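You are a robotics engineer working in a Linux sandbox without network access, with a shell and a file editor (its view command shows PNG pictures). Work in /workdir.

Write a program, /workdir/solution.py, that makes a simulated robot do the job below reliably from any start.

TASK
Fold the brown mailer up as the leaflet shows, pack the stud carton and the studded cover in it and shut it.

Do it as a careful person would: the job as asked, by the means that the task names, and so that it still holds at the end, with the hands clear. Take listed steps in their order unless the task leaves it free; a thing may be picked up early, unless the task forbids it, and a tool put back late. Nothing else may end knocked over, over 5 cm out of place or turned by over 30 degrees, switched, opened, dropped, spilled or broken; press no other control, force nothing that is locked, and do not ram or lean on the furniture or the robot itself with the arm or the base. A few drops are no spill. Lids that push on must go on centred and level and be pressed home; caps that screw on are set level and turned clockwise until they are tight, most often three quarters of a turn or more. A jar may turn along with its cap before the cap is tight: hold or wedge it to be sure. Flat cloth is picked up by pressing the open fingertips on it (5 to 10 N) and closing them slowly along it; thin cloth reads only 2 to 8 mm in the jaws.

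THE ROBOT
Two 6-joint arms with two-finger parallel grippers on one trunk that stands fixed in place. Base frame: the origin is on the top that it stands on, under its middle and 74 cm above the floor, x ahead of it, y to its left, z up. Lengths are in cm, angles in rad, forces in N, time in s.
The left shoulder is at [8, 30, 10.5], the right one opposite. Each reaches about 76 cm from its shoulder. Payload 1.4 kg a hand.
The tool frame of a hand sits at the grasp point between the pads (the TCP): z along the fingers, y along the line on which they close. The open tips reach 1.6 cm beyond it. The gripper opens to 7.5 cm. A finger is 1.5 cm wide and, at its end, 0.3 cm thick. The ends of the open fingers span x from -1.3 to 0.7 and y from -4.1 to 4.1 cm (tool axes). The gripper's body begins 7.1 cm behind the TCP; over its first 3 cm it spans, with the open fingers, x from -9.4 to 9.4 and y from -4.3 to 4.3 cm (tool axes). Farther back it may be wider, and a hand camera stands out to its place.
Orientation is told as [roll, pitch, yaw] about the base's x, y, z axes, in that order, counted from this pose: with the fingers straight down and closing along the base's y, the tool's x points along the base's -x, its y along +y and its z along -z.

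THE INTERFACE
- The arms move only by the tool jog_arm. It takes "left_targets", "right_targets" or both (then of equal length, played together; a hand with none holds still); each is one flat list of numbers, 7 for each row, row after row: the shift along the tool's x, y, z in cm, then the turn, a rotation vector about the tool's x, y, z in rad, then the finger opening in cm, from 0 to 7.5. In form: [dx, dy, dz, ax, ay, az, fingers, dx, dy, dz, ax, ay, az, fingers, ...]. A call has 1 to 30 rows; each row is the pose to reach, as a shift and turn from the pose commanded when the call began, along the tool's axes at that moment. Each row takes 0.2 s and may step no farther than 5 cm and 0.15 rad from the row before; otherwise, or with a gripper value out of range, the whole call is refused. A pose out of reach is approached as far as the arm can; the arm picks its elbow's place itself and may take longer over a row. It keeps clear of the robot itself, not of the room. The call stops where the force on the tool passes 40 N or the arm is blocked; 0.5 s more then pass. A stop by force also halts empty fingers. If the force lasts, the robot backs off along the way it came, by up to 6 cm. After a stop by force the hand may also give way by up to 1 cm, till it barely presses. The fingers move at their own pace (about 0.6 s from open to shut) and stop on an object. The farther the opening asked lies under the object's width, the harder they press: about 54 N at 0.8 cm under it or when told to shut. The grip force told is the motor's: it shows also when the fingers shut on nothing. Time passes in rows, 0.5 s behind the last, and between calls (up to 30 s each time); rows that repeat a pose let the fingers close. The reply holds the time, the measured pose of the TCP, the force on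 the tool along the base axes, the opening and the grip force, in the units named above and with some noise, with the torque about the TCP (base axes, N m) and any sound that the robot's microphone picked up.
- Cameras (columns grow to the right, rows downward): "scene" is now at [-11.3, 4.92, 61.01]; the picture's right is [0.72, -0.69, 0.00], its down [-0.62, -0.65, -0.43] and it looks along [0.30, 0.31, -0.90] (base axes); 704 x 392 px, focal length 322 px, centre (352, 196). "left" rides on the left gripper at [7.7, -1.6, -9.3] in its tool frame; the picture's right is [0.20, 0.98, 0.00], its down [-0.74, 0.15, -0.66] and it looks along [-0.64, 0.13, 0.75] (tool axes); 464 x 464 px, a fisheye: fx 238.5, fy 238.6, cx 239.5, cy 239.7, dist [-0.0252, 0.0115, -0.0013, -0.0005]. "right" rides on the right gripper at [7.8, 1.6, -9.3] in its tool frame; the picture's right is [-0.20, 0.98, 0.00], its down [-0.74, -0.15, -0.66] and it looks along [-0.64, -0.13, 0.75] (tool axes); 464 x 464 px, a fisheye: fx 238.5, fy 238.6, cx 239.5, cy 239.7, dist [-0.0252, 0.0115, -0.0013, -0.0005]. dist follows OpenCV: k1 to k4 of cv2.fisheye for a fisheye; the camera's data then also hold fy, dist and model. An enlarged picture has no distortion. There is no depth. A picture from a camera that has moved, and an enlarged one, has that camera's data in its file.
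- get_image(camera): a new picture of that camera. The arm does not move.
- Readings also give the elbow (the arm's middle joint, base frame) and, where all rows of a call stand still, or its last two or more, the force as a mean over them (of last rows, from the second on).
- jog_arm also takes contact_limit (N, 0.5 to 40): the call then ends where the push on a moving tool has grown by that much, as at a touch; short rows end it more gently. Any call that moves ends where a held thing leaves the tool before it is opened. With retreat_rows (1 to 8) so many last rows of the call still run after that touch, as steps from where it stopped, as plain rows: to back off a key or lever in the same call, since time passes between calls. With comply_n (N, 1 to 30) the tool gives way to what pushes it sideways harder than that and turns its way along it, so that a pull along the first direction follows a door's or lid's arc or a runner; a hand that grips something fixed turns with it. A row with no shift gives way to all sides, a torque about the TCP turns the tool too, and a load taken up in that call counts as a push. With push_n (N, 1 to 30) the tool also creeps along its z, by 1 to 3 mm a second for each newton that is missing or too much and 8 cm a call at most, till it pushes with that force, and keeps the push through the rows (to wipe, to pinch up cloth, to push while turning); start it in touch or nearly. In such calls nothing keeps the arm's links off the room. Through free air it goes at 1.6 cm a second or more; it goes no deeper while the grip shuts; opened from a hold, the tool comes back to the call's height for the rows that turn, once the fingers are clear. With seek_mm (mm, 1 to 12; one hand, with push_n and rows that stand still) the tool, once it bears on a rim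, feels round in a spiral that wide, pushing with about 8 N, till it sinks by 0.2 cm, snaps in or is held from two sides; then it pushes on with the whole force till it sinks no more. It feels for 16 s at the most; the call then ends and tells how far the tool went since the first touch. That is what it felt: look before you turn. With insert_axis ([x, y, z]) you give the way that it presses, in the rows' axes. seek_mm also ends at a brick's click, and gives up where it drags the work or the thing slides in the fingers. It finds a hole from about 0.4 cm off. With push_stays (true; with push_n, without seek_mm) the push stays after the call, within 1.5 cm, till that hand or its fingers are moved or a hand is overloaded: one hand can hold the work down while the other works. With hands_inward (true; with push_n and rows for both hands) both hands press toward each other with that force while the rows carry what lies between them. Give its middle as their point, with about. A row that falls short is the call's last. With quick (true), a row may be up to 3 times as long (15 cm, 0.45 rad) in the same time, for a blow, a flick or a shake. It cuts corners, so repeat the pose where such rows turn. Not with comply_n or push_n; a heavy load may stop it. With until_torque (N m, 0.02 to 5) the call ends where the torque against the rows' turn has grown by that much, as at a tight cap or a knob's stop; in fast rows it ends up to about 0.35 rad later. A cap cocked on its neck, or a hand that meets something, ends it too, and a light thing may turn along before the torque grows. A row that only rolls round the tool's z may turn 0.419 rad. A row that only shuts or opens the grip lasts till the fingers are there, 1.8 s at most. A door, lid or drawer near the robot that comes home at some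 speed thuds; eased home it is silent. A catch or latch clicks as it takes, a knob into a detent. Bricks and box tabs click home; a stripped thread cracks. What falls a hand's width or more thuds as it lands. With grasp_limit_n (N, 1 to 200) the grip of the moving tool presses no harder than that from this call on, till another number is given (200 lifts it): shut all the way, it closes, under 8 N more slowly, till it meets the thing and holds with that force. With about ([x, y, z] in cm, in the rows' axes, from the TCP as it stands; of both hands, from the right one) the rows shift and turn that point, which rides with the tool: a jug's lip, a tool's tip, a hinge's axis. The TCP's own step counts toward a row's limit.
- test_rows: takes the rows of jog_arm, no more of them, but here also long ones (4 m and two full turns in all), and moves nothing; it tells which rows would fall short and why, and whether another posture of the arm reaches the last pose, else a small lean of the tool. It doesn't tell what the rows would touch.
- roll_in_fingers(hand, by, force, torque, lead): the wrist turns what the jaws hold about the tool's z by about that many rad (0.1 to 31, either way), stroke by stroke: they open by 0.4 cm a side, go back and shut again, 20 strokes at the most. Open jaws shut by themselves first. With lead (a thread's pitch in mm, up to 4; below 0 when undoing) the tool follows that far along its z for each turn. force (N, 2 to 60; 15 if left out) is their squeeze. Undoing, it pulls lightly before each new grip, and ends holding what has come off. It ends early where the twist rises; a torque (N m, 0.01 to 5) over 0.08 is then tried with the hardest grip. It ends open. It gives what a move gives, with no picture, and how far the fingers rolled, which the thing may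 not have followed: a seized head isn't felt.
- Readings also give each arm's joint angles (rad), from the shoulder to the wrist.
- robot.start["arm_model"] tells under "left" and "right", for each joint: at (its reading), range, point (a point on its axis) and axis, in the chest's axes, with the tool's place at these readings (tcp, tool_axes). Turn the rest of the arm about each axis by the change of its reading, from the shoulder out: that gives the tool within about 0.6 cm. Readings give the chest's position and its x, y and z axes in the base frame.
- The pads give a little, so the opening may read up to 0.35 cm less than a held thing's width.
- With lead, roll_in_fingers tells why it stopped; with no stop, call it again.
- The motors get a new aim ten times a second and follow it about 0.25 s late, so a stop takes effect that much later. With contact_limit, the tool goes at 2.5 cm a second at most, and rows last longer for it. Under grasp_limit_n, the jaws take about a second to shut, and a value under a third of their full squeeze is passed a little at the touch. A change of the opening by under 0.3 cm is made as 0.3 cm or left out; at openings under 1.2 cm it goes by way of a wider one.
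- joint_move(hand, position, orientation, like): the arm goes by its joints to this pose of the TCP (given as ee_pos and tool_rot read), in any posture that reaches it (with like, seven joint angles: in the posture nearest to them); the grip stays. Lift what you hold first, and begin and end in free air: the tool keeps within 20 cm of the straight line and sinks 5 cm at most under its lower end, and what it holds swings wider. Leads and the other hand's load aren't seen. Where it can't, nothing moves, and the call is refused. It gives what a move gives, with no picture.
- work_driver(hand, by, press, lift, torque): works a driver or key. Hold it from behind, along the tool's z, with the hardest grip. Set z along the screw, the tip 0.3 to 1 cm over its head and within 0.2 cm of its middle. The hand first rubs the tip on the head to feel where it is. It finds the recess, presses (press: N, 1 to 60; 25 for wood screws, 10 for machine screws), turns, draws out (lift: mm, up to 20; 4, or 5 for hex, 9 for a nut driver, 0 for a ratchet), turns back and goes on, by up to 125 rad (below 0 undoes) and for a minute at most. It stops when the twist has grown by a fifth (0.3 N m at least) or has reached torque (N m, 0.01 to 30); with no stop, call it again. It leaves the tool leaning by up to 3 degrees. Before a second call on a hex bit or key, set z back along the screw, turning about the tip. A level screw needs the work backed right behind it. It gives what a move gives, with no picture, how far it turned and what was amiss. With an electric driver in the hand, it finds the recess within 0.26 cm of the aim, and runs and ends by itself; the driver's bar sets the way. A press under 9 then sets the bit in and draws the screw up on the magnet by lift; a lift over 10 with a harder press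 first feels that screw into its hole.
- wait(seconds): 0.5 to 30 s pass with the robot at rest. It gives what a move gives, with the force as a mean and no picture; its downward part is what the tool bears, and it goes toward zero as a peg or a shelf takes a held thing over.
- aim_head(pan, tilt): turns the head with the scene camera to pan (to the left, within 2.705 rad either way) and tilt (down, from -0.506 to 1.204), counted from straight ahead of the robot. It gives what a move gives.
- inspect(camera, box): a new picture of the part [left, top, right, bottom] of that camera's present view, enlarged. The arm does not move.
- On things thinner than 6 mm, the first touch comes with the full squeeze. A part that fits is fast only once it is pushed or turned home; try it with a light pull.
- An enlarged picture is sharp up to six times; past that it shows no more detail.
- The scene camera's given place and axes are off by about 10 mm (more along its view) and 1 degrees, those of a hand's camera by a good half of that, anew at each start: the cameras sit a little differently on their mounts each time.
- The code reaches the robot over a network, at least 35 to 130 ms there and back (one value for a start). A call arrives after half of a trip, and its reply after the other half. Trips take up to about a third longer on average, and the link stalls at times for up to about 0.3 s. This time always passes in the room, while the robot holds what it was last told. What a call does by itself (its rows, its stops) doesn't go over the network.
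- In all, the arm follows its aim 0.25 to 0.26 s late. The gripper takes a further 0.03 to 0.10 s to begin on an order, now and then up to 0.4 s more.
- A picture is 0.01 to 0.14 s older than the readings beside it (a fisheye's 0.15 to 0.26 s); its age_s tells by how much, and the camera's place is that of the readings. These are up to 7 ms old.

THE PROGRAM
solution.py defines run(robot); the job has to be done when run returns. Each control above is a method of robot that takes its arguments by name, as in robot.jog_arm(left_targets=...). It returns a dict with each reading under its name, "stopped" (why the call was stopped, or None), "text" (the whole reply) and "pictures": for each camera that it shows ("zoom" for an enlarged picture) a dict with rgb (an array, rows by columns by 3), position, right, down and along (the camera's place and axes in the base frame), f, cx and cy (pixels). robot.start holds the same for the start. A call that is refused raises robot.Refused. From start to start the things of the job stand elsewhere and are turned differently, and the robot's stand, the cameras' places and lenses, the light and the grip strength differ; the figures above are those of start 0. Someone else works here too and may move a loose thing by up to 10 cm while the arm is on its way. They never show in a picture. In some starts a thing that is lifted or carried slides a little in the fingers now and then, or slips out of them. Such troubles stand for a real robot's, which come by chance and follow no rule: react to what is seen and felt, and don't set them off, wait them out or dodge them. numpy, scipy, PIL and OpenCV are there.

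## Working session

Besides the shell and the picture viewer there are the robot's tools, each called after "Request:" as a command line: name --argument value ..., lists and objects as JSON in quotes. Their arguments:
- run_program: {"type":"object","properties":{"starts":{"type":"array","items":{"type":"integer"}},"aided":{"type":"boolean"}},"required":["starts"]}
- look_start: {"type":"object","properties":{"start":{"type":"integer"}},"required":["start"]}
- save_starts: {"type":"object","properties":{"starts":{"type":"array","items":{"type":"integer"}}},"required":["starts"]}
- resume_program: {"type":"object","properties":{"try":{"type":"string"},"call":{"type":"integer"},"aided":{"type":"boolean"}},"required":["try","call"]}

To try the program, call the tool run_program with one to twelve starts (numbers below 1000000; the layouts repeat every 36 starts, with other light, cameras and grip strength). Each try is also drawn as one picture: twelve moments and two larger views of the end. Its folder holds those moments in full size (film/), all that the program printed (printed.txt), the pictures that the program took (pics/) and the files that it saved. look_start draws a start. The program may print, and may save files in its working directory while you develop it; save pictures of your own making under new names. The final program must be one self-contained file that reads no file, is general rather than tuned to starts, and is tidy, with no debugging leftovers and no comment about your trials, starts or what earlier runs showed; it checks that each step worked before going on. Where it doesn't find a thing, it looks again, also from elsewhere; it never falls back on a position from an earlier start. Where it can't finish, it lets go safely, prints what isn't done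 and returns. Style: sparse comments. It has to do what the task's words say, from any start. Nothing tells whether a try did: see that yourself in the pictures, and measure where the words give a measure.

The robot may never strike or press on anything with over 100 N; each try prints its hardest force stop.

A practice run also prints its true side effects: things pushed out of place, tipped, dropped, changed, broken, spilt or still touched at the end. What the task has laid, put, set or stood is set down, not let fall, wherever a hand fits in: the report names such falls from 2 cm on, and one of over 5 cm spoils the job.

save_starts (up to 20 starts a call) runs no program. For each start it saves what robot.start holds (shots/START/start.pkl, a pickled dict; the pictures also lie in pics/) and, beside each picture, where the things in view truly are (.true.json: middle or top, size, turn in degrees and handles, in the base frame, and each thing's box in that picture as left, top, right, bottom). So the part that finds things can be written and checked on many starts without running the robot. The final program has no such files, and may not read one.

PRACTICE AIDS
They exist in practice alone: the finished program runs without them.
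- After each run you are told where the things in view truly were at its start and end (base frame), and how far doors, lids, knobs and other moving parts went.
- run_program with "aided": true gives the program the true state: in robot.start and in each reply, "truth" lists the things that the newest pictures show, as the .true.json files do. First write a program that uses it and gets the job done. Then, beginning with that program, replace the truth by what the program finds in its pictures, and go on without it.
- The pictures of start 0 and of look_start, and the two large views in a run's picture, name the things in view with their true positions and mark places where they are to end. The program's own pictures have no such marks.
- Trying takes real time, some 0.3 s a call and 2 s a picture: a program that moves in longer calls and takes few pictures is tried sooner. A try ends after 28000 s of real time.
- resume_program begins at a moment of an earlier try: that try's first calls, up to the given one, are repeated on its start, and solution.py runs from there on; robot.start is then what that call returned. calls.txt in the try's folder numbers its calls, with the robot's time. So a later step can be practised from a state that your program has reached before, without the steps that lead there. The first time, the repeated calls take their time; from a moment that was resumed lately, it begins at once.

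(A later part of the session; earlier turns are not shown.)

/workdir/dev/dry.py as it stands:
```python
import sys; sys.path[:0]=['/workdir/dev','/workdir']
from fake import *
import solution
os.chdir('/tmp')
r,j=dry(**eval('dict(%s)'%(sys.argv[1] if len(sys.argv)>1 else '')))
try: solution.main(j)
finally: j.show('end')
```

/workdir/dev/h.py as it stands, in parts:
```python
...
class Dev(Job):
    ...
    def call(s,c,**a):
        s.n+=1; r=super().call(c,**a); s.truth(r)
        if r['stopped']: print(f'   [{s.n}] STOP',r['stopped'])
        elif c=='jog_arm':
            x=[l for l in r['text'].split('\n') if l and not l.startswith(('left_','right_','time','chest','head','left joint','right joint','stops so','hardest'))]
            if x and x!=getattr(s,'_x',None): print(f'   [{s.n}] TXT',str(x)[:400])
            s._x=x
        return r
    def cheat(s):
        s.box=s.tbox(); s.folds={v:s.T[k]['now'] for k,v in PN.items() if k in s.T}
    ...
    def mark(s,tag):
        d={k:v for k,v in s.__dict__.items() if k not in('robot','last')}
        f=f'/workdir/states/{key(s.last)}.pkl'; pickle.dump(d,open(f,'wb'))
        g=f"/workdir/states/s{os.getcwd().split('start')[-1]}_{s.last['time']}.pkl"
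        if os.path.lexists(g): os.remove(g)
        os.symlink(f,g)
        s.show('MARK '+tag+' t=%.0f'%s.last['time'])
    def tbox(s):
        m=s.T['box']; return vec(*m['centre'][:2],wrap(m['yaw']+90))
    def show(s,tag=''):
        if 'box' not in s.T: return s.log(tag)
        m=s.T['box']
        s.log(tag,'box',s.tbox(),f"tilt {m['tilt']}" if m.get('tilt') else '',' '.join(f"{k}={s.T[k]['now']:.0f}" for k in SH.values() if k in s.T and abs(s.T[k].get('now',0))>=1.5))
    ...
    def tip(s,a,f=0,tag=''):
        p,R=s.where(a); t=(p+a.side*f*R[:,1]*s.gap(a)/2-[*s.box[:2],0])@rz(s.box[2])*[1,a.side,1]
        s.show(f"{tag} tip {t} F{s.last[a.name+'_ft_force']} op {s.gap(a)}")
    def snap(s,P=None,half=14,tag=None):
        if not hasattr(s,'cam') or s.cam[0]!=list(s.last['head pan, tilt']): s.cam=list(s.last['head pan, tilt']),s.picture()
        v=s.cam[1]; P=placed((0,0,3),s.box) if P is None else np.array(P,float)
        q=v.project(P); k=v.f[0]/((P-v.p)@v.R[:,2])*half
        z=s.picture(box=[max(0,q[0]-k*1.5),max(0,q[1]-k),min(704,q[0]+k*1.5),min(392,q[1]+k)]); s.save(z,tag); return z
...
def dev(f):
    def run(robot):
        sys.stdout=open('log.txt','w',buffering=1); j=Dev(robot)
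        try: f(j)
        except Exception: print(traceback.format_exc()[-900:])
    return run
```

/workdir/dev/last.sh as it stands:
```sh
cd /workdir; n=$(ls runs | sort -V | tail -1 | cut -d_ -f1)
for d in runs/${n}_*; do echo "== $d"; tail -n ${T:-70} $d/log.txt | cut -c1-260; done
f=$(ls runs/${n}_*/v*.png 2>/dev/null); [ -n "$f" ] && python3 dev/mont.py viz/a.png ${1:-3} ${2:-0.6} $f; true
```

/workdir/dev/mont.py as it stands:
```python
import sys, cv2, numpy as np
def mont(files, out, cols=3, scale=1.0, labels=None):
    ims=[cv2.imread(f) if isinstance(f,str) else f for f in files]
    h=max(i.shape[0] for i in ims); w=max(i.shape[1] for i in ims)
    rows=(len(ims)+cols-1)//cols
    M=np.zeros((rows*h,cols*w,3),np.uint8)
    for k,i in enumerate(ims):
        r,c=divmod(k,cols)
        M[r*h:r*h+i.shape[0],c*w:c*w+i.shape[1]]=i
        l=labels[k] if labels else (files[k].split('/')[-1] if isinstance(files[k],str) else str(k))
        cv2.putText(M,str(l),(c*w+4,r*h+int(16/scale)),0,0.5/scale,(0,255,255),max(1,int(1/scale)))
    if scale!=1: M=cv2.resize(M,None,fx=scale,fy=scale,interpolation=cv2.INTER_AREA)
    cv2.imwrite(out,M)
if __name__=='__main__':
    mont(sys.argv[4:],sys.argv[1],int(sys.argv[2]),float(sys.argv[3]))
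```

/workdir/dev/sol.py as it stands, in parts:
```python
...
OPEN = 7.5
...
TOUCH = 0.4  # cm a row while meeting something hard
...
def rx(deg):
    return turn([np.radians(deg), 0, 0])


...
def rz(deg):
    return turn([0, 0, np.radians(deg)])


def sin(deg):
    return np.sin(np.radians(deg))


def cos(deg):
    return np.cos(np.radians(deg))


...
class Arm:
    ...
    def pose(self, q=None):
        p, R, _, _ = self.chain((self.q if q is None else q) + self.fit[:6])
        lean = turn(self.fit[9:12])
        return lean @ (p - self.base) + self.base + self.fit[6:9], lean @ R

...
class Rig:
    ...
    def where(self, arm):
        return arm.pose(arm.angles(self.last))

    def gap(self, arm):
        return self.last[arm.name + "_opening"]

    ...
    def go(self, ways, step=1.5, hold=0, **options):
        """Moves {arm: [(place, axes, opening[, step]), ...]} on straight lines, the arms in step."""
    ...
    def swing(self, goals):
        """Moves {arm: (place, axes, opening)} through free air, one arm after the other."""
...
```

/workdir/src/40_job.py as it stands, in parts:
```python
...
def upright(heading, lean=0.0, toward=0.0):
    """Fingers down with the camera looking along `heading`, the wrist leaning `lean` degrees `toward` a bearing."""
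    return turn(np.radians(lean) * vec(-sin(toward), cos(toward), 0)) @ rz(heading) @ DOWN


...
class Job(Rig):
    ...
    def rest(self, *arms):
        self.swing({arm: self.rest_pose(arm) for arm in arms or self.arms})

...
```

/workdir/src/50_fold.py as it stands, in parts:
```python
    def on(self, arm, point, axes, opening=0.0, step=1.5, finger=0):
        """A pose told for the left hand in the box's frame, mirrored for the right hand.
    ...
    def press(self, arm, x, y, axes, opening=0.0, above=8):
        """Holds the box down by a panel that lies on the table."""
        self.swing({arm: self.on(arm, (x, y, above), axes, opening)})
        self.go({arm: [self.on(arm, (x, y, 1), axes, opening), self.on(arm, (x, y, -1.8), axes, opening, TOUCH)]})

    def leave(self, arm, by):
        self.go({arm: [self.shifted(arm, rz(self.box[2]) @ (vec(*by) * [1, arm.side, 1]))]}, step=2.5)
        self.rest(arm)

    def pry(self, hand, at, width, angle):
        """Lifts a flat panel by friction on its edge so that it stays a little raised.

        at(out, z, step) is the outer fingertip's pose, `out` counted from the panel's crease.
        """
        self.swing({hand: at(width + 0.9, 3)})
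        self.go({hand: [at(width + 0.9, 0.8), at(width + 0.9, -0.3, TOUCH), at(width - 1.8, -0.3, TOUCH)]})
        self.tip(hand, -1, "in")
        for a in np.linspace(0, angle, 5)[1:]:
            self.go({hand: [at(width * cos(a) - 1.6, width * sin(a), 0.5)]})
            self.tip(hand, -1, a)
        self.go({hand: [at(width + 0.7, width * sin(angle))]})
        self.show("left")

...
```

Request:
resume_program --try "031_start13" --call 145 --aided true

```text
start 13: the program ran to its end; ended at 434 s after 72 calls; force stops 0; side effects: spares box is still touched; picture: runs/032_start13/film.png
truly, at the start (base frame, cm): brown mailer middle [21.8, 1.4, 0.2], turned 79.0 degrees; stud carton middle [9.1, 60.9, 1.0], turned -2.0 degrees; brown mailer inside top [21.4, 1.5, 0.3], turned 79.0 degrees; studded cover middle [19.3, 36.6, 0.9], turned -129.0 degrees; brown mailer left front ear middle [28.2, -13.3, 0.2], turned to -0.0 degrees (shut 90.0, open 0.0); brown mailer left inner wall middle [17.9, -18.8, 0.2], turned to 0.0 degrees (shut 90.0, open 0.0); brown mailer left wall top middle [18.6, -15.6, 0.2], turned to 0.0 degrees (shut 90.0, open 0.0); brown mailer left outer wall middle [19.2, -12.2, 0.2], turned to 0.0 degrees (shut 90.0, open 0.0); brown mailer front wall middle [30.8, -0.3, 0.2], turned to 0.0 degrees (shut 90.0, open 0.0); brown mailer left back ear middle [10.4, -9.9, 0.2], turned to 0.0 degrees (shut 90.0, open 0.0); brown mailer right inner wall middle [25.6, 21.7, 0.2], turned to 0.0 degrees (shut 90.0, open 0.0); brown mailer back wall middle [12.7, 3.1, 0.2], turned to -0.0 degrees (shut 90.0, open 0.0); brown mailer right front ear middle [33.2, 12.7, 0.2], turned to -0.0 degrees (shut 90.0, open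 0.0); brown mailer right wall top middle [25.0, 18.4, 0.2], turned to 0.0 degrees (shut 90.0, open 0.0)
truly, at the end (base frame, cm): brown mailer middle [25.8, 0.7, 0.2], turned -98.0 degrees; stud carton middle [9.1, 60.9, 1.0], turned -2.0 degrees; brown mailer inside top [26.2, 0.7, 0.3], turned -98.0 degrees; studded cover middle [19.3, 36.6, 0.9], turned -129.0 degrees; brown mailer front wall middle [16.7, 1.9, 0.2], turned to 0.9 degrees (shut 90.0, open 0.0); brown mailer back wall middle [35.0, -0.5, 0.2], turned to 0.1 degrees (shut 90.0, open 0.0); brown mailer left front ear middle [18.6, 15.0, 0.2], turned to 0.8 degrees (shut 90.0, open 0.0); brown mailer right outer wall middle [24.0, -13.0, 0.2], turned to 0.0 degrees (shut 90.0, open 0.0); brown mailer right back ear middle [33.1, -13.6, 0.2], turned to 0.4 degrees (shut 90.0, open 0.0); brown mailer right wall top middle [23.6, -16.4, 0.2], turned to 0.5 degrees (shut 90.0, open 0.0); brown mailer left outer wall middle [27.7, 14.5, 0.2], turned to 0.0 degrees (shut 90.0, open 0.0); brown mailer right front ear middle [15.1, -11.2, 0.2], turned to 0.7 degrees (shut 90.0, open 0.0); brown mailer lid middle [43.9, -1.7, 0.1], turned to -0.4 degrees (shut 90.0, open 0.0); brown mailer left wall top middle [28.1, 17.9, 0.2], turned to 0.3 degrees (shut 90.0, open 0.0); brown mailer right inner wall middle [23.1, -19.7, 0.2], turned to -0.0 degrees (shut 90.0, open 0.0); brown mailer right lid wing middle [42.5, -13.5, 0.1], turned to 0.3 degrees (shut 90.0, open 0.0)
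truly, parts that move: brown mailer left front ear turns from 90 (shut) to 0 (open) degrees: -0 at the start, -0 to 0.9 on the way, 0.8 at the end; brown mailer left inner wall turns from 90 (shut) to 0 (open) degrees: 0 at the start, 0 to 0 on the way, -0 at the end; brown mailer left wall top turns from 90 (shut) to 0 (open) degrees: 0 at the start, 0 to 0.4 on the way, 0.3 at the end; brown mailer left outer wall turns from 90 (shut) to 0 (open) degrees: 0 at the start, 0 to 0 on the way, 0 at the end; brown mailer front wall turns from 90 (shut) to 0 (open) degrees: 0 at the start, 0 to 6.6 on the way, 0.9 at the end; brown mailer left back ear turns from 90 (shut) to 0 (open) degrees: 0 at the start, 0 to 0.4 on the way, 0.4 at the end; brown mailer right inner wall turns from 90 (shut) to 0 (open) degrees: 0 at the start, 0 to 0 on the way, -0 at the end; brown mailer back wall turns from 90 (shut) to 0 (open) degrees: -0 at the start, -0 to 0.1 on the way, 0.1 at the end
```

```bash
cd /workdir; sh dev/last.sh | grep -v TIGHT
```

```text
== runs/032_start13
{} (-0.25 -0.14 Fx-4.1 FW0.1) (-1.36 0.63 Fx0.3 FW0.9) 0.9 0.9 [24.6 -0.3  0. ]
{'rise': 0.1} (-0.28 -0.15 Fx-3.9 FW0.8) (-0.52 0.50 Fx-2.8 FW5.8) 5.9 0.7 [24.7 -0.1 -1. ]
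{'zz': -1} (0.54 -0.18 Fx-4.6 FW0.7) (-1.12 0.64 Fx-1.2 FW0.9) 0.9 0.9 [24.8 -0.1 -1. ]
{'push': 1.0} (-0.16 -0.16 Fx-2.4 FW0.9) (-0.25 0.40 Fx-2.7 FW4.5) 1.0 1.0 [24.8  0.  -1. ]
{'push': 2.8} (-0.52 -0.16 Fx-6.3 FW0.9) (-0.77 0.50 Fx-3.1 FW6.5) 6.6 0.8 [25.1  0.1 -3. ]
{'aside': 8, 'rise': 0.1} (-0.28 -0.09 Fx-3.7 FW0.8) (-0.44 0.43 Fx-1.5 FW1.2) 1.2 1.2 [25.1  0.2 -3. ]
{'aside': 8, 'zz': -1} (0.50 -0.08 Fx-6.3 FW1.2) (-0.62 0.43 Fx-0.5 FW1.1) 1.1 1.1 [25.1  0.2 -3. ]
{'aside': 20, 'zz': -1} (0.56 -0.02 Fx-8.0 FW1.1) (-0.36 0.47 Fx-3.9 FW3.2) 1.1 1.1 [25.1  0.2 -3. ]
{'aside': -5, 'Y': 6} (-0.38 -0.05 Fx-4.6 FW1.0) (-0.44 0.41 Fx-3.4 FW4.1) 4.1 1.0 [25.2  0.3 -4. ]
{'lean': 5} (-0.25 -0.15 Fx-6.7 FW1.7) (-0.82 0.55 Fx-1.2 FW0.7) 0.7 0.7 [25.3  0.4 -4. ]
{'lean': 10} (-0.37 -0.17 Fx-4.6 FW0.6) (-0.48 0.48 Fx-2.6 FW6.2) 6.0 0.6 [25.4  0.5 -5. ]
{'lean': 19} (-0.31 -0.09 Fx-5.7 FW0.5) (-1.28 0.73 Fx-0.2 FW0.9) 0.9 0.9 [25.5  0.5 -5. ]
{'yaw': 10} (-0.17 -0.13 Fx-4.6 FW0.8) (-0.26 0.48 Fx-3.3 FW5.7) 5.8 0.4 [25.6  0.6 -6. ]
{'yaw': -10} (-0.16 -0.13 Fx-4.9 FW0.3) (-0.26 0.32 Fx-3.1 FW4.2) 4.2 0.9 [25.6  0.6 -6. ]
{'zz': -1, 'push': 2.8} (0.54 -0.19 Fx-7.9 FW0.9) (-0.57 0.48 Fx-3.6 FW6.0) 6.1 0.7 [25.8  0.7 -7. ]
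{'rise': 1} (-0.30 -0.15 Fx-4.7 FW0.6) (-1.12 0.65 Fx-0.5 FW0.8) 0.8 0.8 [25.8  0.7 -7. ]
{} (-0.35 -0.14 Fx-3.5 FW0.8) (-0.37 0.29 Fx-3.5 FW4.1) 4.3 0.9 [25.8  0.7 -8. ]
```

```bash
cd /workdir; python3 - <<'E'
s=open('src/50_fold.py').read()
s=s[:s.index("    def pry(")]+'''    def pry(self, hand, at, width, rise=2.4):
        """Lifts a flat panel by friction on its edge, so that it stays raised enough to get under it.

        at(out, z, step) is the outer fingertip's pose, `out` counted from the panel's crease.
        """
        self.swing({hand: at(width + 0.9, 2.5)})
        for _ in range(6):
            self.go({hand: [at(width + 0.9, 0.8), at(width + 0.9, -0.3, TOUCH), at(width - 2.2, -0.3, TOUCH),
                            at(width - 2.3, 0.8, 0.1), at(width - 2.7, rise, 0.2)]})
            lag = (self.where(hand)[0] - hand.pose()[0]) @ (at(1, 0)[0] - at(0, 0)[0])
            self.show(f"lag {lag:.2f}")
            self.go({hand: [at(width + 0.9, rise)]})
            if lag > 1:  # the edge still held the finger back
                break
        self.show("pried")

    def raise_front(self):
        hand, holder = self.left, self.right

        def at(out, z, step=1.5, lean=13, aside=0):
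            return self.on(hand, (-6.15 - out, 4, z), rx(-aside) @ upright(-90, lean, 180), OPEN, step, finger=-1)

        self.press(holder, 2, 3, upright(-30, 30, 60), above=4)
        self.pry(hand, at, 6.13)
        self.go({hand: [at(7, 0.8), at(7, -0.1, TOUCH), at(5, -0.1, TOUCH, 20)]})
        for angle, lean, aside in [(15, 24, 0), (30, 28, 0), (50, 30, 5), (70, 30, 15), (90, 30, 25), (110, 25, 25), (130, 25, 25), (152, 25, 25)]:
            self.go({hand: [at(4.5 * cos(angle), 4.5 * sin(angle), 0.25 if angle < 40 else 0.6, lean, aside)]})
            self.tip(hand, -1, angle)
        self.call("wait", seconds=6)
        self.go({hand: [at(0, 6, 1.5, 25, 25), at(3, 8, 1.5, 15, 25)]})
        self.rest(hand)
        self.show("front")

'''
open('src/50_fold.py','w').write(s)
E
cat > solution.py <<'E'
import sys; sys.path.insert(0,'/workdir/dev')
from h import *
def main(j):
    j.raise_front(); j.leave(j.right,(0,0,5)); j.mark('front'); j.snap()
run=dev(main)
E
python3 dev/dry.py "box=(24.6,-.6,0)" | grep -v hits| cut -c1-200 | grep "TIGHT\|lag\|front"
```

```text
[5] t=18.3 lag 1.82 box [24.9 -0.5 -0.5]  FW=22
[18] t=44.1 front box [25.2 -0.5 -1. ]  FW=82
[20] t=48.5 front box [25.2 -0.6 -1. ]  FW=82
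```

Request:
resume_program --try "031_start13" --call 145 --aided true

```text
start 13: the program ran to its end; ended at 382 s after 37 calls; force stops 0; side effects: none; picture: runs/033_start13/film.png
truly, at the start (base frame, cm): brown mailer middle [21.8, 1.4, 0.2], turned 79.0 degrees; stud carton middle [9.1, 60.9, 1.0], turned -2.0 degrees; brown mailer inside top [21.4, 1.5, 0.3], turned 79.0 degrees; studded cover middle [19.3, 36.6, 0.9], turned -129.0 degrees; brown mailer left front ear middle [28.2, -13.3, 0.2], turned to -0.0 degrees (shut 90.0, open 0.0); brown mailer left inner wall middle [17.9, -18.8, 0.2], turned to 0.0 degrees (shut 90.0, open 0.0); brown mailer left wall top middle [18.6, -15.6, 0.2], turned to 0.0 degrees (shut 90.0, open 0.0); brown mailer left outer wall middle [19.2, -12.2, 0.2], turned to 0.0 degrees (shut 90.0, open 0.0); brown mailer front wall middle [30.8, -0.3, 0.2], turned to 0.0 degrees (shut 90.0, open 0.0); brown mailer left back ear middle [10.4, -9.9, 0.2], turned to 0.0 degrees (shut 90.0, open 0.0); brown mailer right inner wall middle [25.6, 21.7, 0.2], turned to 0.0 degrees (shut 90.0, open 0.0); brown mailer back wall middle [12.7, 3.1, 0.2], turned to -0.0 degrees (shut 90.0, open 0.0); brown mailer right front ear middle [33.2, 12.7, 0.2], turned to -0.0 degrees (shut 90.0, open 0.0); brown mailer right wall top middle [25.0, 18.4, 0.2], turned to 0.0 degrees (shut 90.0, open 0.0)
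truly, at the end (base frame, cm): brown mailer middle [25.1, 0.4, 0.2], turned -94.0 degrees; stud carton middle [9.1, 60.9, 1.0], turned -2.0 degrees; brown mailer inside top [25.5, 0.4, 0.3], turned -94.0 degrees; studded cover middle [19.3, 36.6, 0.9], turned -129.0 degrees; brown mailer left inner wall middle [26.4, 21.0, 0.2], turned to -0.0 degrees (shut 90.0, open 0.0); brown mailer right inner wall middle [23.8, -20.1, 0.2], turned to -0.0 degrees (shut 90.0, open 0.0); brown mailer left wall top middle [26.2, 17.7, 0.2], turned to 0.4 degrees (shut 90.0, open 0.0); brown mailer right wall top middle [24.0, -16.8, 0.2], turned to 0.6 degrees (shut 90.0, open 0.0); brown mailer left outer wall middle [26.0, 14.3, 0.2], turned to -0.0 degrees (shut 90.0, open 0.0); brown mailer right outer wall middle [24.2, -13.4, 0.2], turned to 0.0 degrees (shut 90.0, open 0.0); brown mailer left front ear middle [16.9, 14.2, 0.2], turned to 0.8 degrees (shut 90.0, open 0.0); brown mailer right back ear middle [33.3, -13.4, 0.2], turned to 0.5 degrees (shut 90.0, open 0.0); brown mailer left back ear middle [35.0, 13.1, 0.2], turned to 0.3 degrees (shut 90.0, open 0.0); brown mailer right front ear middle [15.2, -12.2, 0.2], turned to 0.7 degrees (shut 90.0, open 0.0); brown mailer right lid wing middle [42.6, -12.7, 0.1], turned to 0.3 degrees (shut 90.0, open 0.0); brown mailer left lid wing middle [44.2, 11.2, 0.1], turned to 0.2 degrees (shut 90.0, open 0.0)
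truly, parts that move: brown mailer left front ear turns from 90 (shut) to 0 (open) degrees: -0 at the start, -0 to 0.9 on the way, 0.8 at the end; brown mailer left inner wall turns from 90 (shut) to 0 (open) degrees: 0 at the start, 0 to 0 on the way, -0 at the end; brown mailer left wall top turns from 90 (shut) to 0 (open) degrees: 0 at the start, 0 to 0.4 on the way, 0.4 at the end; brown mailer left outer wall turns from 90 (shut) to 0 (open) degrees: 0 at the start, 0 to 0 on the way, -0 at the end; brown mailer front wall turns from 90 (shut) to 0 (open) degrees: 0 at the start, 0 to 1.2 on the way, 0.8 at the end; brown mailer left back ear turns from 90 (shut) to 0 (open) degrees: 0 at the start, 0 to 0.4 on the way, 0.3 at the end; brown mailer right inner wall turns from 90 (shut) to 0 (open) degrees: 0 at the start, 0 to 0 on the way, -0 at the end; brown mailer back wall turns from 90 (shut) to 0 (open) degrees: -0 at the start, -0 to 0.1 on the way, 0.1 at the end
```

```bash
cd /workdir; sh dev/last.sh 1 1
```

```text
== runs/033_start13
[150] lag 0.28 box [24.7  0.  -1. ]  
[153] lag 0.22 box [24.9  0.2 -2. ]  
[156] lag 0.40 box [25.   0.3 -3. ]  
[159] lag 0.25 box [25.2  0.4 -4. ]  
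[162] lag 0.22 box [25.2  0.4 -4. ]  
[165] lag 0.35 box [25.2  0.5 -4. ]  
[166] pried box [25.2  0.5 -4. ]  
[168] 15 tip [-10.51   3.97   1.03] F[0.8, 0.4, -1.7] op 7.49 box [25.2  0.5 -4. ]  
[169] 30 tip [-10.09   4.01   2.16] F[1.0, -0.5, -2.0] op 7.49 box [25.2  0.5 -4. ]  
[170] 50 tip [-8.96  4.18  3.19] F[-0.8, -2.3, -0.8] op 7.49 box [25.2  0.5 -4. ]  
[171] 70 tip [-7.72  4.11  4.14] F[-1.5, -4.2, 1.8] op 7.49 box [25.2  0.5 -4. ]  
[172] 90 tip [-6.13  4.02  4.46] F[0.0, -4.5, 1.2] op 7.49 box [25.1  0.5 -4. ]  
[173] 110 tip [-4.61  3.98  4.23] F[-2.6, 3.9, -1.8] op 7.49 box [25.1  0.5 -4. ]  
[174] 130 tip [-3.34  3.97  3.38] F[-1.4, 0.1, 1.7] op 7.49 box [25.1  0.5 -4. ]  
[175] 152 tip [-2.21  4.03  2.06] F[-1.4, 0.7, 2.2] op 7.49 box [25.1  0.5 -4. ]  
[178] front box [25.1  0.5 -4. ]  
[180] MARK front t=382 box [25.1  0.4 -4. ]  
```

```bash
cd /workdir; cat > solution.py <<'E'
import sys; sys.path.insert(0,'/workdir/dev')
from h import *
def main(j):
  for hand,holder in (j.arms,j.arms[::-1]):
    j.cheat(); j.press(holder, 8.5, 2, upright(-60, 25, 120), above=4); E=hand.name[0]+'BE'
    base=dict(lean=25,zz=-.3,push=1.8,rise=.3)
    for i,ch in enumerate([{},{'lean':10},{'lean':35},{'lean':45},{'lean':52},{'rise':.1},{'push':1.1},{'push':2.6},{'zz':0},{'lean':40,'push':1.1},{'lean':17}]):
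        c={**base,**ch}; j.cheat(); R=upright(0,c['lean'],90); op=5 if c['lean']<40 else 2
        at=lambda out,z,step=1.5: j.on(hand,(8.5,16.24+out,z),R,op,step,finger=1)
        def tip():
            p,R=j.where(hand); t=(p+hand.side*R[:,1]*j.gap(hand)/2-[*j.box[:2],0])@rz(j.box[2]); return '(%.2f %.2f Fy%s E%s)'%(abs(t[1])-16.24,t[2],j.last[hand.name+'_ft_force'][1],j.T[E]['now'])
        if not ch: j.swing({hand: at(.8, 2)})
        o=[]
        j.go({hand:[at(-1,1.3),at(-1,0,TOUCH),at(-1,.8),at(.8,.8),at(.8,c['zz'],TOUCH),at(-c['push'],c['zz'],TOUCH)]}); o.append(tip())
        j.go({hand:[at(-c['push'],1.3,c['rise'])]}); o.append(tip())
        j.go({hand:[at(.8,1.3)]}); print(ch,*o,j.T[E]['now'],j.tbox())
    j.leave(hand,(0,0,3)); j.leave(holder,(0,0,5))
run=dev(main)
E
python3 dev/dry.py "box=(24.6,-.6,0)" | cut -c1-400| tail -n 5
```

```text
{'zz': 0} (-0.96 0.12 Fy0 E17.0) (-1.53 1.21 Fy0 E30.1) 16.0 [25.  -0.5  0. ]
{'lean': 40, 'push': 1.1} (-0.95 0.20 Fy0 E16.0) (-1.13 1.33 Fy0 E22.9) 16.0 [25.  -0.5  0. ]
{'lean': 17} (-0.61 0.08 Fy0 E16.6) (-1.30 1.26 Fy0 E31.7) 16.0 [25.  -0.5  0. ]
[80] t=193.2 end box [24.8 -0.3  0.1]  lBE=16 rBE=16
        hits r.f0/BW:8.0 r.f1/BW:7.7 l.f0/lBE:7.7 l.f0/table:31.8 l.f1/lBE:0.1 l.f0/BW:7.7 l.f1/BW:8.0 r.f1/rBE:11.3 r.f1/table:46.1 r.f0/rBE:0.1
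```

Request:
resume_program --try "031_start13" --call 145 --aided true

```text
start 13: the program ran to its end; ended at 486 s after 80 calls; force stops 0; side effects: none; picture: runs/034_start13/film.png
truly, at the start (base frame, cm): brown mailer middle [21.8, 1.4, 0.2], turned 79.0 degrees; stud carton middle [9.1, 60.9, 1.0], turned -2.0 degrees; brown mailer inside top [21.4, 1.5, 0.3], turned 79.0 degrees; studded cover middle [19.3, 36.6, 0.9], turned -129.0 degrees; brown mailer left front ear middle [28.2, -13.3, 0.2], turned to -0.0 degrees (shut 90.0, open 0.0); brown mailer left inner wall middle [17.9, -18.8, 0.2], turned to 0.0 degrees (shut 90.0, open 0.0); brown mailer left wall top middle [18.6, -15.6, 0.2], turned to 0.0 degrees (shut 90.0, open 0.0); brown mailer left outer wall middle [19.2, -12.2, 0.2], turned to 0.0 degrees (shut 90.0, open 0.0); brown mailer front wall middle [30.8, -0.3, 0.2], turned to 0.0 degrees (shut 90.0, open 0.0); brown mailer left back ear middle [10.4, -9.9, 0.2], turned to 0.0 degrees (shut 90.0, open 0.0); brown mailer right inner wall middle [25.6, 21.7, 0.2], turned to 0.0 degrees (shut 90.0, open 0.0); brown mailer back wall middle [12.7, 3.1, 0.2], turned to -0.0 degrees (shut 90.0, open 0.0); brown mailer right front ear middle [33.2, 12.7, 0.2], turned to -0.0 degrees (shut 90.0, open 0.0); brown mailer right wall top middle [25.0, 18.4, 0.2], turned to 0.0 degrees (shut 90.0, open 0.0)
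truly, at the end (base frame, cm): brown mailer middle [25.0, -0.7, 0.2], turned -90.0 degrees; stud carton middle [9.1, 60.9, 1.0], turned -2.0 degrees; brown mailer inside top [25.4, -0.7, 0.3], turned -90.0 degrees; studded cover middle [19.3, 36.6, 0.9], turned -129.0 degrees; brown mailer right inner wall middle [25.2, -21.3, 0.2], turned to -0.0 degrees (shut 90.0, open 0.0); brown mailer left inner wall middle [24.9, 20.0, 0.2], turned to -0.0 degrees (shut 90.0, open 0.0); brown mailer right wall top middle [25.1, -17.9, 0.2], turned to 0.5 degrees (shut 90.0, open 0.0); brown mailer left wall top middle [24.9, 16.6, 0.2], turned to 0.3 degrees (shut 90.0, open 0.0); brown mailer right outer wall middle [25.1, -14.6, 0.2], turned to 0.0 degrees (shut 90.0, open 0.0); brown mailer left outer wall middle [25.0, 13.2, 0.2], turned to 0.0 degrees (shut 90.0, open 0.0); brown mailer right back ear middle [34.2, -13.8, 0.2], turned to 0.0 degrees (shut 90.0, open 0.0); brown mailer right front ear middle [16.0, -13.9, 0.2], turned to 0.6 degrees (shut 90.0, open 0.0); brown mailer left back ear middle [34.0, 12.6, 0.2], turned to 0.0 degrees (shut 90.0, open 0.0); brown mailer left front ear middle [15.9, 12.5, 0.2], turned to 0.7 degrees (shut 90.0, open 0.0); brown mailer right lid wing middle [43.5, -12.5, 0.2], turned to 0.3 degrees (shut 90.0, open 0.0); brown mailer left lid wing middle [43.3, 11.4, 0.2], turned to 0.2 degrees (shut 90.0, open 0.0)
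truly, parts that move: brown mailer left front ear turns from 90 (shut) to 0 (open) degrees: -0 at the start, -0 to 0.9 on the way, 0.7 at the end; brown mailer left inner wall turns from 90 (shut) to 0 (open) degrees: 0 at the start, 0 to 0 on the way, -0 at the end; brown mailer left wall top turns from 90 (shut) to 0 (open) degrees: 0 at the start, 0 to 0.4 on the way, 0.3 at the end; brown mailer left outer wall turns from 90 (shut) to 0 (open) degrees: 0 at the start, 0 to 0 on the way, 0 at the end; brown mailer front wall turns from 90 (shut) to 0 (open) degrees: 0 at the start, 0 to 0.1 on the way, 0.1 at the end; brown mailer left back ear turns from 90 (shut) to 0 (open) degrees: 0 at the start, 0 to 10.7 on the way, 0 at the end; brown mailer right inner wall turns from 90 (shut) to 0 (open) degrees: 0 at the start, 0 to 0 on the way, -0 at the end; brown mailer back wall turns from 90 (shut) to 0 (open) degrees: -0 at the start, -0 to -0 on the way, 0 at the end
```

```bash
cd /workdir; sh dev/last.sh
```

```text
== runs/034_start13
{} (-0.09 -0.18 Fy8.3 E-0.0) (-1.07 1.00 Fy0.4 E0.6) 0.6 [24.6 -0.6  0. ]
{'lean': 10} (-0.02 -0.23 Fy5.5 E0.5) (-0.12 0.89 Fy2.5 E10.7) 0.0 [24.7 -0.5  0. ]
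{'lean': 35} (-0.19 -0.09 Fy8.3 E0.0) (-1.25 0.84 Fy0.5 E1.1) 1.1 [24.7 -0.5  0. ]
{'lean': 45} (-0.23 -0.03 Fy10.3 E0.0) (-0.24 0.37 Fy6.6 E2.5) 0.8 [24.7 -0.5  0. ]
{'lean': 52} (-0.26 0.08 Fy14.5 E-0.0) (-0.19 0.19 Fy8.0 E0.1) 0.5 [24.8 -0.5  0. ]
{'rise': 0.1} (-0.14 -0.14 Fy5.7 E-0.0) (-1.20 1.05 Fy0.5 E0.8) 0.8 [24.8 -0.5  0. ]
{'push': 1.1} (-0.08 -0.11 Fy5.0 E0.0) (-0.75 1.05 Fy1.3 E1.2) 1.2 [24.8 -0.5  0. ]
{'push': 2.6} (-0.22 -0.15 Fy8.9 E-0.0) (-0.21 0.68 Fy6.4 E7.4) 0.3 [24.8 -0.5  0. ]
{'zz': 0} (-0.10 -0.10 Fy6.3 E-0.0) (-0.12 0.58 Fy3.9 E6.0) 0.6 [24.8 -0.5  0. ]
{'lean': 40, 'push': 1.1} (-0.10 -0.00 Fy7.7 E0.0) (-0.83 0.96 Fy0.5 E1.0) 1.0 [24.8 -0.4  0. ]
{'lean': 17} (-0.16 -0.17 Fy5.4 E0.3) (-0.24 0.84 Fy4.6 E9.4) 0.0 [24.8 -0.4  0. ]
{} (-0.30 -0.29 Fy-4.8 E0.2) (-1.26 0.96 Fy-1.1 E0.3) 0.3 [24.9 -0.4  0. ]
{'lean': 10} (-0.29 -0.30 Fy-5.0 E0.1) (-0.37 0.95 Fy-1.6 E12.0) 0.0 [24.9 -0.5  0. ]
{'lean': 35} (0.10 -0.21 Fy-9.2 E0.0) (-1.48 0.88 Fy-0.3 E0.2) 0.2 [24.9 -0.5  0. ]
{'lean': 45} (-0.47 -0.14 Fy-9.0 E0.1) (-1.37 0.84 Fy-0.7 E0.7) 0.7 [24.9 -0.5  0. ]
{'lean': 52} (-0.42 -0.12 Fy-13.1 E0.0) (-0.43 0.28 Fy-6.7 E3.2) 0.3 [24.9 -0.5  0. ]
{'rise': 0.1} (-0.35 -0.29 Fy-7.0 E0.1) (-1.33 0.96 Fy-0.1 E0.7) 0.7 [25.  -0.5  0. ]
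{'push': 1.1} (-0.32 -0.23 Fy-5.7 E0.3) (-0.70 1.01 Fy-1.8 E1.1) 1.1 [25.  -0.6  0. ]
{'push': 2.6} (-0.42 -0.29 Fy-8.2 E0.5) (-0.44 0.48 Fy-5.2 E6.8) 0.0 [25.  -0.6  0. ]
{'zz': 0} (-0.38 -0.25 Fy-5.4 E-0.0) (-1.31 0.96 Fy-1.7 E0.5) 0.5 [25.  -0.6  0. ]
{'lean': 40, 'push': 1.1} (-0.34 -0.14 Fy-6.1 E0.0) (-0.87 0.94 Fy0.1 E0.7) 0.7 [25.  -0.6  0. ]
{'lean': 17} (-0.30 -0.29 Fy-6.1 E0.2) (-0.96 0.93 Fy-0.8 E0.0) 0.0 [25.  -0.6  0. ]
```

```bash
cd /workdir; python3 - <<'E'
s=open('solution.py').read()
s=s.replace("base=dict(lean=25,zz=-.3,push=1.8,rise=.3)","base=dict(lean=8,zz=-.3,push=2.5,rise=.3)")
s=s.replace(s[s.index("enumerate([")+10:s.index("):\n        c=")],"[{},{'lean':2},{'lean':5},{'lean':12},{'push':1.6},{'push':3.3},{'zz':0},{'zz':-.7},{'rise':.8},{'lean':5,'push':1.6},{}]")
s=s.replace("at(-1,1.3),at(-1,0,TOUCH),at(-1,.8),","")
s=s.replace("        j.go({hand:[at(.8,1.3)]})","""        if i==10:
            for a in (25,35,45,55): j.go({hand:[at(5.74*(cos(a)-1)-2,5.74*sin(a),.4)]}); o.append(tip())
            j.go({hand:[at(1,4.5)]})
        j.go({hand:[at(.8,1.3)]})""")
open('solution.py','w').write(s)
E
python3 dev/dry.py "box=(24.6,-.6,0)" | cut -c1-400| grep TIGHT | head -5
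```

```text
   [8] TIGHT arms 1.1 trunk 15.9
   [11] TIGHT arms 1.5 trunk 15.9
   [19] TIGHT arms 1.1 trunk 15.9
   [20] TIGHT arms 0.8 trunk 15.9
   [26] TIGHT arms 1.4 trunk 15.9
```

```bash
cd /workdir; sed -i 's/j.press(holder, 8.5, 2,/j.press(holder, 8.5, 5,/' solution.py
```

```text
(no output)
```

Request:
resume_program --try "031_start13" --call 145 --aided true

```text
start 13: the program ran to its end; ended at 465 s after 92 calls; force stops 0; side effects: none; picture: runs/035_start13/film.png
truly, at the start (base frame, cm): brown mailer middle [21.8, 1.4, 0.2], turned 79.0 degrees; stud carton middle [9.1, 60.9, 1.0], turned -2.0 degrees; brown mailer inside top [21.4, 1.5, 0.3], turned 79.0 degrees; studded cover middle [19.3, 36.6, 0.9], turned -129.0 degrees; brown mailer left front ear middle [28.2, -13.3, 0.2], turned to -0.0 degrees (shut 90.0, open 0.0); brown mailer left inner wall middle [17.9, -18.8, 0.2], turned to 0.0 degrees (shut 90.0, open 0.0); brown mailer left wall top middle [18.6, -15.6, 0.2], turned to 0.0 degrees (shut 90.0, open 0.0); brown mailer left outer wall middle [19.2, -12.2, 0.2], turned to 0.0 degrees (shut 90.0, open 0.0); brown mailer front wall middle [30.8, -0.3, 0.2], turned to 0.0 degrees (shut 90.0, open 0.0); brown mailer left back ear middle [10.4, -9.9, 0.2], turned to 0.0 degrees (shut 90.0, open 0.0); brown mailer right inner wall middle [25.6, 21.7, 0.2], turned to 0.0 degrees (shut 90.0, open 0.0); brown mailer back wall middle [12.7, 3.1, 0.2], turned to -0.0 degrees (shut 90.0, open 0.0); brown mailer right front ear middle [33.2, 12.7, 0.2], turned to -0.0 degrees (shut 90.0, open 0.0); brown mailer right wall top middle [25.0, 18.4, 0.2], turned to 0.0 degrees (shut 90.0, open 0.0)
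truly, at the end (base frame, cm): brown mailer middle [25.0, -0.7, 0.2], turned -90.0 degrees; stud carton middle [9.1, 60.9, 1.0], turned -2.0 degrees; brown mailer inside top [25.4, -0.6, 0.3], turned -90.0 degrees; studded cover middle [19.3, 36.6, 0.9], turned -129.0 degrees; brown mailer right inner wall middle [25.1, -21.3, 0.2], turned to -0.0 degrees (shut 90.0, open 0.0); brown mailer left inner wall middle [24.8, 20.0, 0.2], turned to -0.0 degrees (shut 90.0, open 0.0); brown mailer right wall top middle [25.1, -17.9, 0.2], turned to 0.5 degrees (shut 90.0, open 0.0); brown mailer left wall top middle [24.8, 16.6, 0.2], turned to 0.3 degrees (shut 90.0, open 0.0); brown mailer right outer wall middle [25.1, -14.6, 0.2], turned to 0.0 degrees (shut 90.0, open 0.0); brown mailer left outer wall middle [24.9, 13.2, 0.2], turned to 0.0 degrees (shut 90.0, open 0.0); brown mailer right back ear middle [34.1, -13.8, 0.3], turned to 2.1 degrees (shut 90.0, open 0.0); brown mailer right front ear middle [16.0, -13.9, 0.2], turned to 0.7 degrees (shut 90.0, open 0.0); brown mailer left back ear middle [33.9, 12.6, 0.7], turned to 12.4 degrees (shut 90.0, open 0.0); brown mailer left front ear middle [15.8, 12.5, 0.2], turned to 0.7 degrees (shut 90.0, open 0.0); brown mailer right lid wing middle [43.4, -12.5, 0.2], turned to 0.3 degrees (shut 90.0, open 0.0); brown mailer left lid wing middle [43.2, 11.4, 0.2], turned to 0.2 degrees (shut 90.0, open 0.0)
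truly, parts that move: brown mailer left front ear turns from 90 (shut) to 0 (open) degrees: -0 at the start, -0 to 0.9 on the way, 0.7 at the end; brown mailer left inner wall turns from 90 (shut) to 0 (open) degrees: 0 at the start, 0 to 0 on the way, -0 at the end; brown mailer left wall top turns from 90 (shut) to 0 (open) degrees: 0 at the start, 0 to 0.4 on the way, 0.3 at the end; brown mailer left outer wall turns from 90 (shut) to 0 (open) degrees: 0 at the start, 0 to 0 on the way, 0 at the end; brown mailer front wall turns from 90 (shut) to 0 (open) degrees: 0 at the start, 0 to 0.1 on the way, 0.1 at the end; brown mailer left back ear turns from 90 (shut) to 0 (open) degrees: 0 at the start, 0 to 33.9 on the way, 12.4 at the end; brown mailer right inner wall turns from 90 (shut) to 0 (open) degrees: 0 at the start, 0 to 0 on the way, -0 at the end; brown mailer back wall turns from 90 (shut) to 0 (open) degrees: -0 at the start, -0 to -0 on the way, 0 at the end
```

```bash
cd /workdir; sh dev/last.sh
```

```text
== runs/035_start13
{} (-0.13 -0.20 Fy7.8 E-0.0) (-0.21 1.08 Fy4.3 E11.8) 0.0 [24.6 -0.6  0. ]
{'lean': 2} (-1.71 0.06 Fy3.0 E-0.0) (-2.20 1.10 Fy0.3 E0.0) 0.0 [24.6 -0.6  0. ]
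{'lean': 5} (-0.15 0.09 Fy7.0 E2.5) (-0.19 1.11 Fy3.7 E12.2) 0.0 [24.7 -0.6  0. ]
{'lean': 12} (-0.09 -0.18 Fy7.9 E-0.0) (-0.14 0.90 Fy5.0 E10.1) 0.0 [24.7 -0.5  0. ]
{'push': 1.6} (-0.13 -0.15 Fy6.3 E0.0) (-0.16 0.93 Fy2.4 E10.2) 0.0 [24.7 -0.5  0. ]
{'push': 3.3} (-0.23 -0.06 Fy9.0 E1.2) (-0.32 1.04 Fy6.0 E11.4) 0.0 [24.7 -0.5  0. ]
{'zz': 0} (-0.18 -0.01 Fy7.4 E0.6) (-1.65 1.08 Fy0.9 E0.0) 0.0 [24.7 -0.5  0. ]
{'zz': -0.7} (-0.13 -0.25 Fy7.3 E-0.0) (-0.23 0.99 Fy4.7 E11.0) 0.0 [24.7 -0.5  0. ]
{'rise': 0.8} (-0.14 -0.19 Fy7.1 E-0.0) (-0.18 0.85 Fy4.0 E9.4) 0.0 [24.7 -0.5  0. ]
{'lean': 5, 'push': 1.6} (-0.05 -0.06 Fy6.1 E1.3) (-0.15 1.08 Fy3.1 E11.8) 0.0 [24.7 -0.5  0. ]
{} (-0.09 -0.18 Fy7.8 E-0.0) (-0.19 1.00 Fy4.0 E11.0) (-0.49 2.08 Fy4.0 E22.3) (-0.97 3.12 Fy3.8 E33.9) (-3.22 3.94 Fy2.7 E12.4) (-4.24 4.82 Fy2.0 E12.4) 12.4 [24.8 -0.4  0. ]
{} (-0.33 -0.32 Fy-7.2 E-0.0) (-0.44 0.92 Fy-5.5 E12.0) 0.0 [24.8 -0.5  0. ]
{'lean': 2} (-1.79 -0.07 Fy-2.2 E-0.0) (-2.18 1.09 Fy-0.1 E0.0) 0.0 [24.8 -0.5  0. ]
{'lean': 5} (-0.44 -0.07 Fy-7.8 E2.0) (-0.51 0.93 Fy-3.6 E11.7) 0.0 [24.8 -0.5  0. ]
{'lean': 12} (-0.40 -0.29 Fy-6.4 E-0.0) (-0.47 0.87 Fy-5.2 E11.3) 0.0 [24.8 -0.5  0. ]
{'push': 1.6} (-0.29 -0.30 Fy-4.8 E-0.0) (-1.08 1.16 Fy-0.8 E0.3) 0.3 [24.9 -0.5  0. ]
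{'push': 3.3} (-0.39 -0.23 Fy-8.2 E1.2) (-0.48 0.99 Fy-4.3 E12.4) 0.0 [24.9 -0.5  0. ]
{'zz': 0} (-2.52 0.05 Fy-2.8 E0.0) (-2.55 1.01 Fy-0.1 E0.0) 0.0 [24.9 -0.6  0. ]
{'zz': -0.7} (-0.41 -0.40 Fy-8.5 E-0.0) (-0.52 0.95 Fy-3.7 E12.4) 0.0 [24.9 -0.6  0. ]
{'rise': 0.8} (-0.39 -0.29 Fy-6.8 E-0.0) (-0.50 0.93 Fy-2.6 E11.9) 0.0 [24.9 -0.6  0. ]
{'lean': 5, 'push': 1.6} (-0.29 -0.28 Fy-5.1 E0.2) (-0.98 1.00 Fy-0.4 E0.0) 0.0 [24.9 -0.6  0. ]
{} (-0.35 -0.28 Fy-7.5 E-0.0) (-0.48 0.86 Fy-4.3 E11.2) (-2.18 2.29 Fy0.1 E2.1) (-2.90 3.05 Fy-1.5 E2.1) (-3.61 4.00 Fy-0.9 E2.1) (-4.24 4.66 Fy-3.3 E2.1) 2.1 [24.9 -0.6  0. ]
```

```bash
cd /workdir; python3 - <<'E'
s=open('src/50_fold.py').read()
s=s.replace(s[s.index("    def pry("):s.index("    def raise_front")],'''    def pry(self, hand, at, width, angle=40):
        """Lifts a flat panel by friction on its edge, so that it stays raised enough to get under it.

        at(out, z, lean, step) is the outer fingertip's pose, `out` counted from the panel's crease.
        """
        self.swing({hand: at(width + 0.9, 2.5, 9)})
        for _ in range(6):
            self.go({hand: [at(width + 0.9, 0.8, 9), at(width + 0.9, -0.3, 9, TOUCH), at(width - 3, -0.6, 9, TOUCH)]})
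            self.tip(hand, -1, "in")
            self.go({hand: [at(width * cos(a) - 2.8, width * sin(a) - 0.4, 9 - 0.7 * a, 0.3)
                            for a in np.linspace(0, angle, 5)[1:]]})
            lag = (self.where(hand)[0] - hand.pose()[0]) @ (at(1, 0, 0)[0] - at(0, 0, 0)[0])
            self.show(f"lag {lag:.2f}")
            self.go({hand: [at(width + 0.9, width * sin(angle), 0)]})
            if lag > 1.2:  # the edge still held the finger back
                break
        self.show("pried")

''')
s=s.replace("def at(out, z, step=1.5, lean=13, aside=0)","def at(out, z, lean, step=1.5, aside=0)")
s=s.replace("[at(7, 0.8), at(7, -0.1, TOUCH), at(5, -0.1, TOUCH, 20)]","[at(7, 0.8, 13), at(7, -0.1, 13, TOUCH), at(5, -0.1, 20, TOUCH)]")
s=s.replace("0.25 if angle < 40 else 0.6, lean, aside)","lean, 0.25 if angle < 40 else 0.6, aside)").replace("[at(0, 6, 1.5, 25, 25), at(3, 8, 1.5, 15, 25)]","[at(0, 6, 25, 1.5, 25), at(3, 8, 15, 1.5, 25)]")
open('src/50_fold.py','w').write(s)
E
cat > solution.py <<'E'
import sys; sys.path.insert(0,'/workdir/dev')
from h import *
def main(j):
    j.raise_front(); j.leave(j.right,(0,0,5)); j.mark('front'); j.snap()
run=dev(main)
E
python3 dev/dry.py "box=(24.6,-.6,0)" | grep -v hits| cut -c1-200 | grep "TIGHT\|lag\|front"
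```

```text
   [4] TIGHT arms 1.2 trunk 2.2
   [5] TIGHT arms -2.4 trunk 6.3
[5] t=18.5 lag 1.81 box [25.1 -0.4 -1.4]  FW=18
   [6] TIGHT arms -0.3 trunk 3.3
[18] t=44.7 front box [25.3 -0.4 -1.8]  FW=81
[20] t=49.1 front box [25.3 -0.6 -1.7]  FW=81
```

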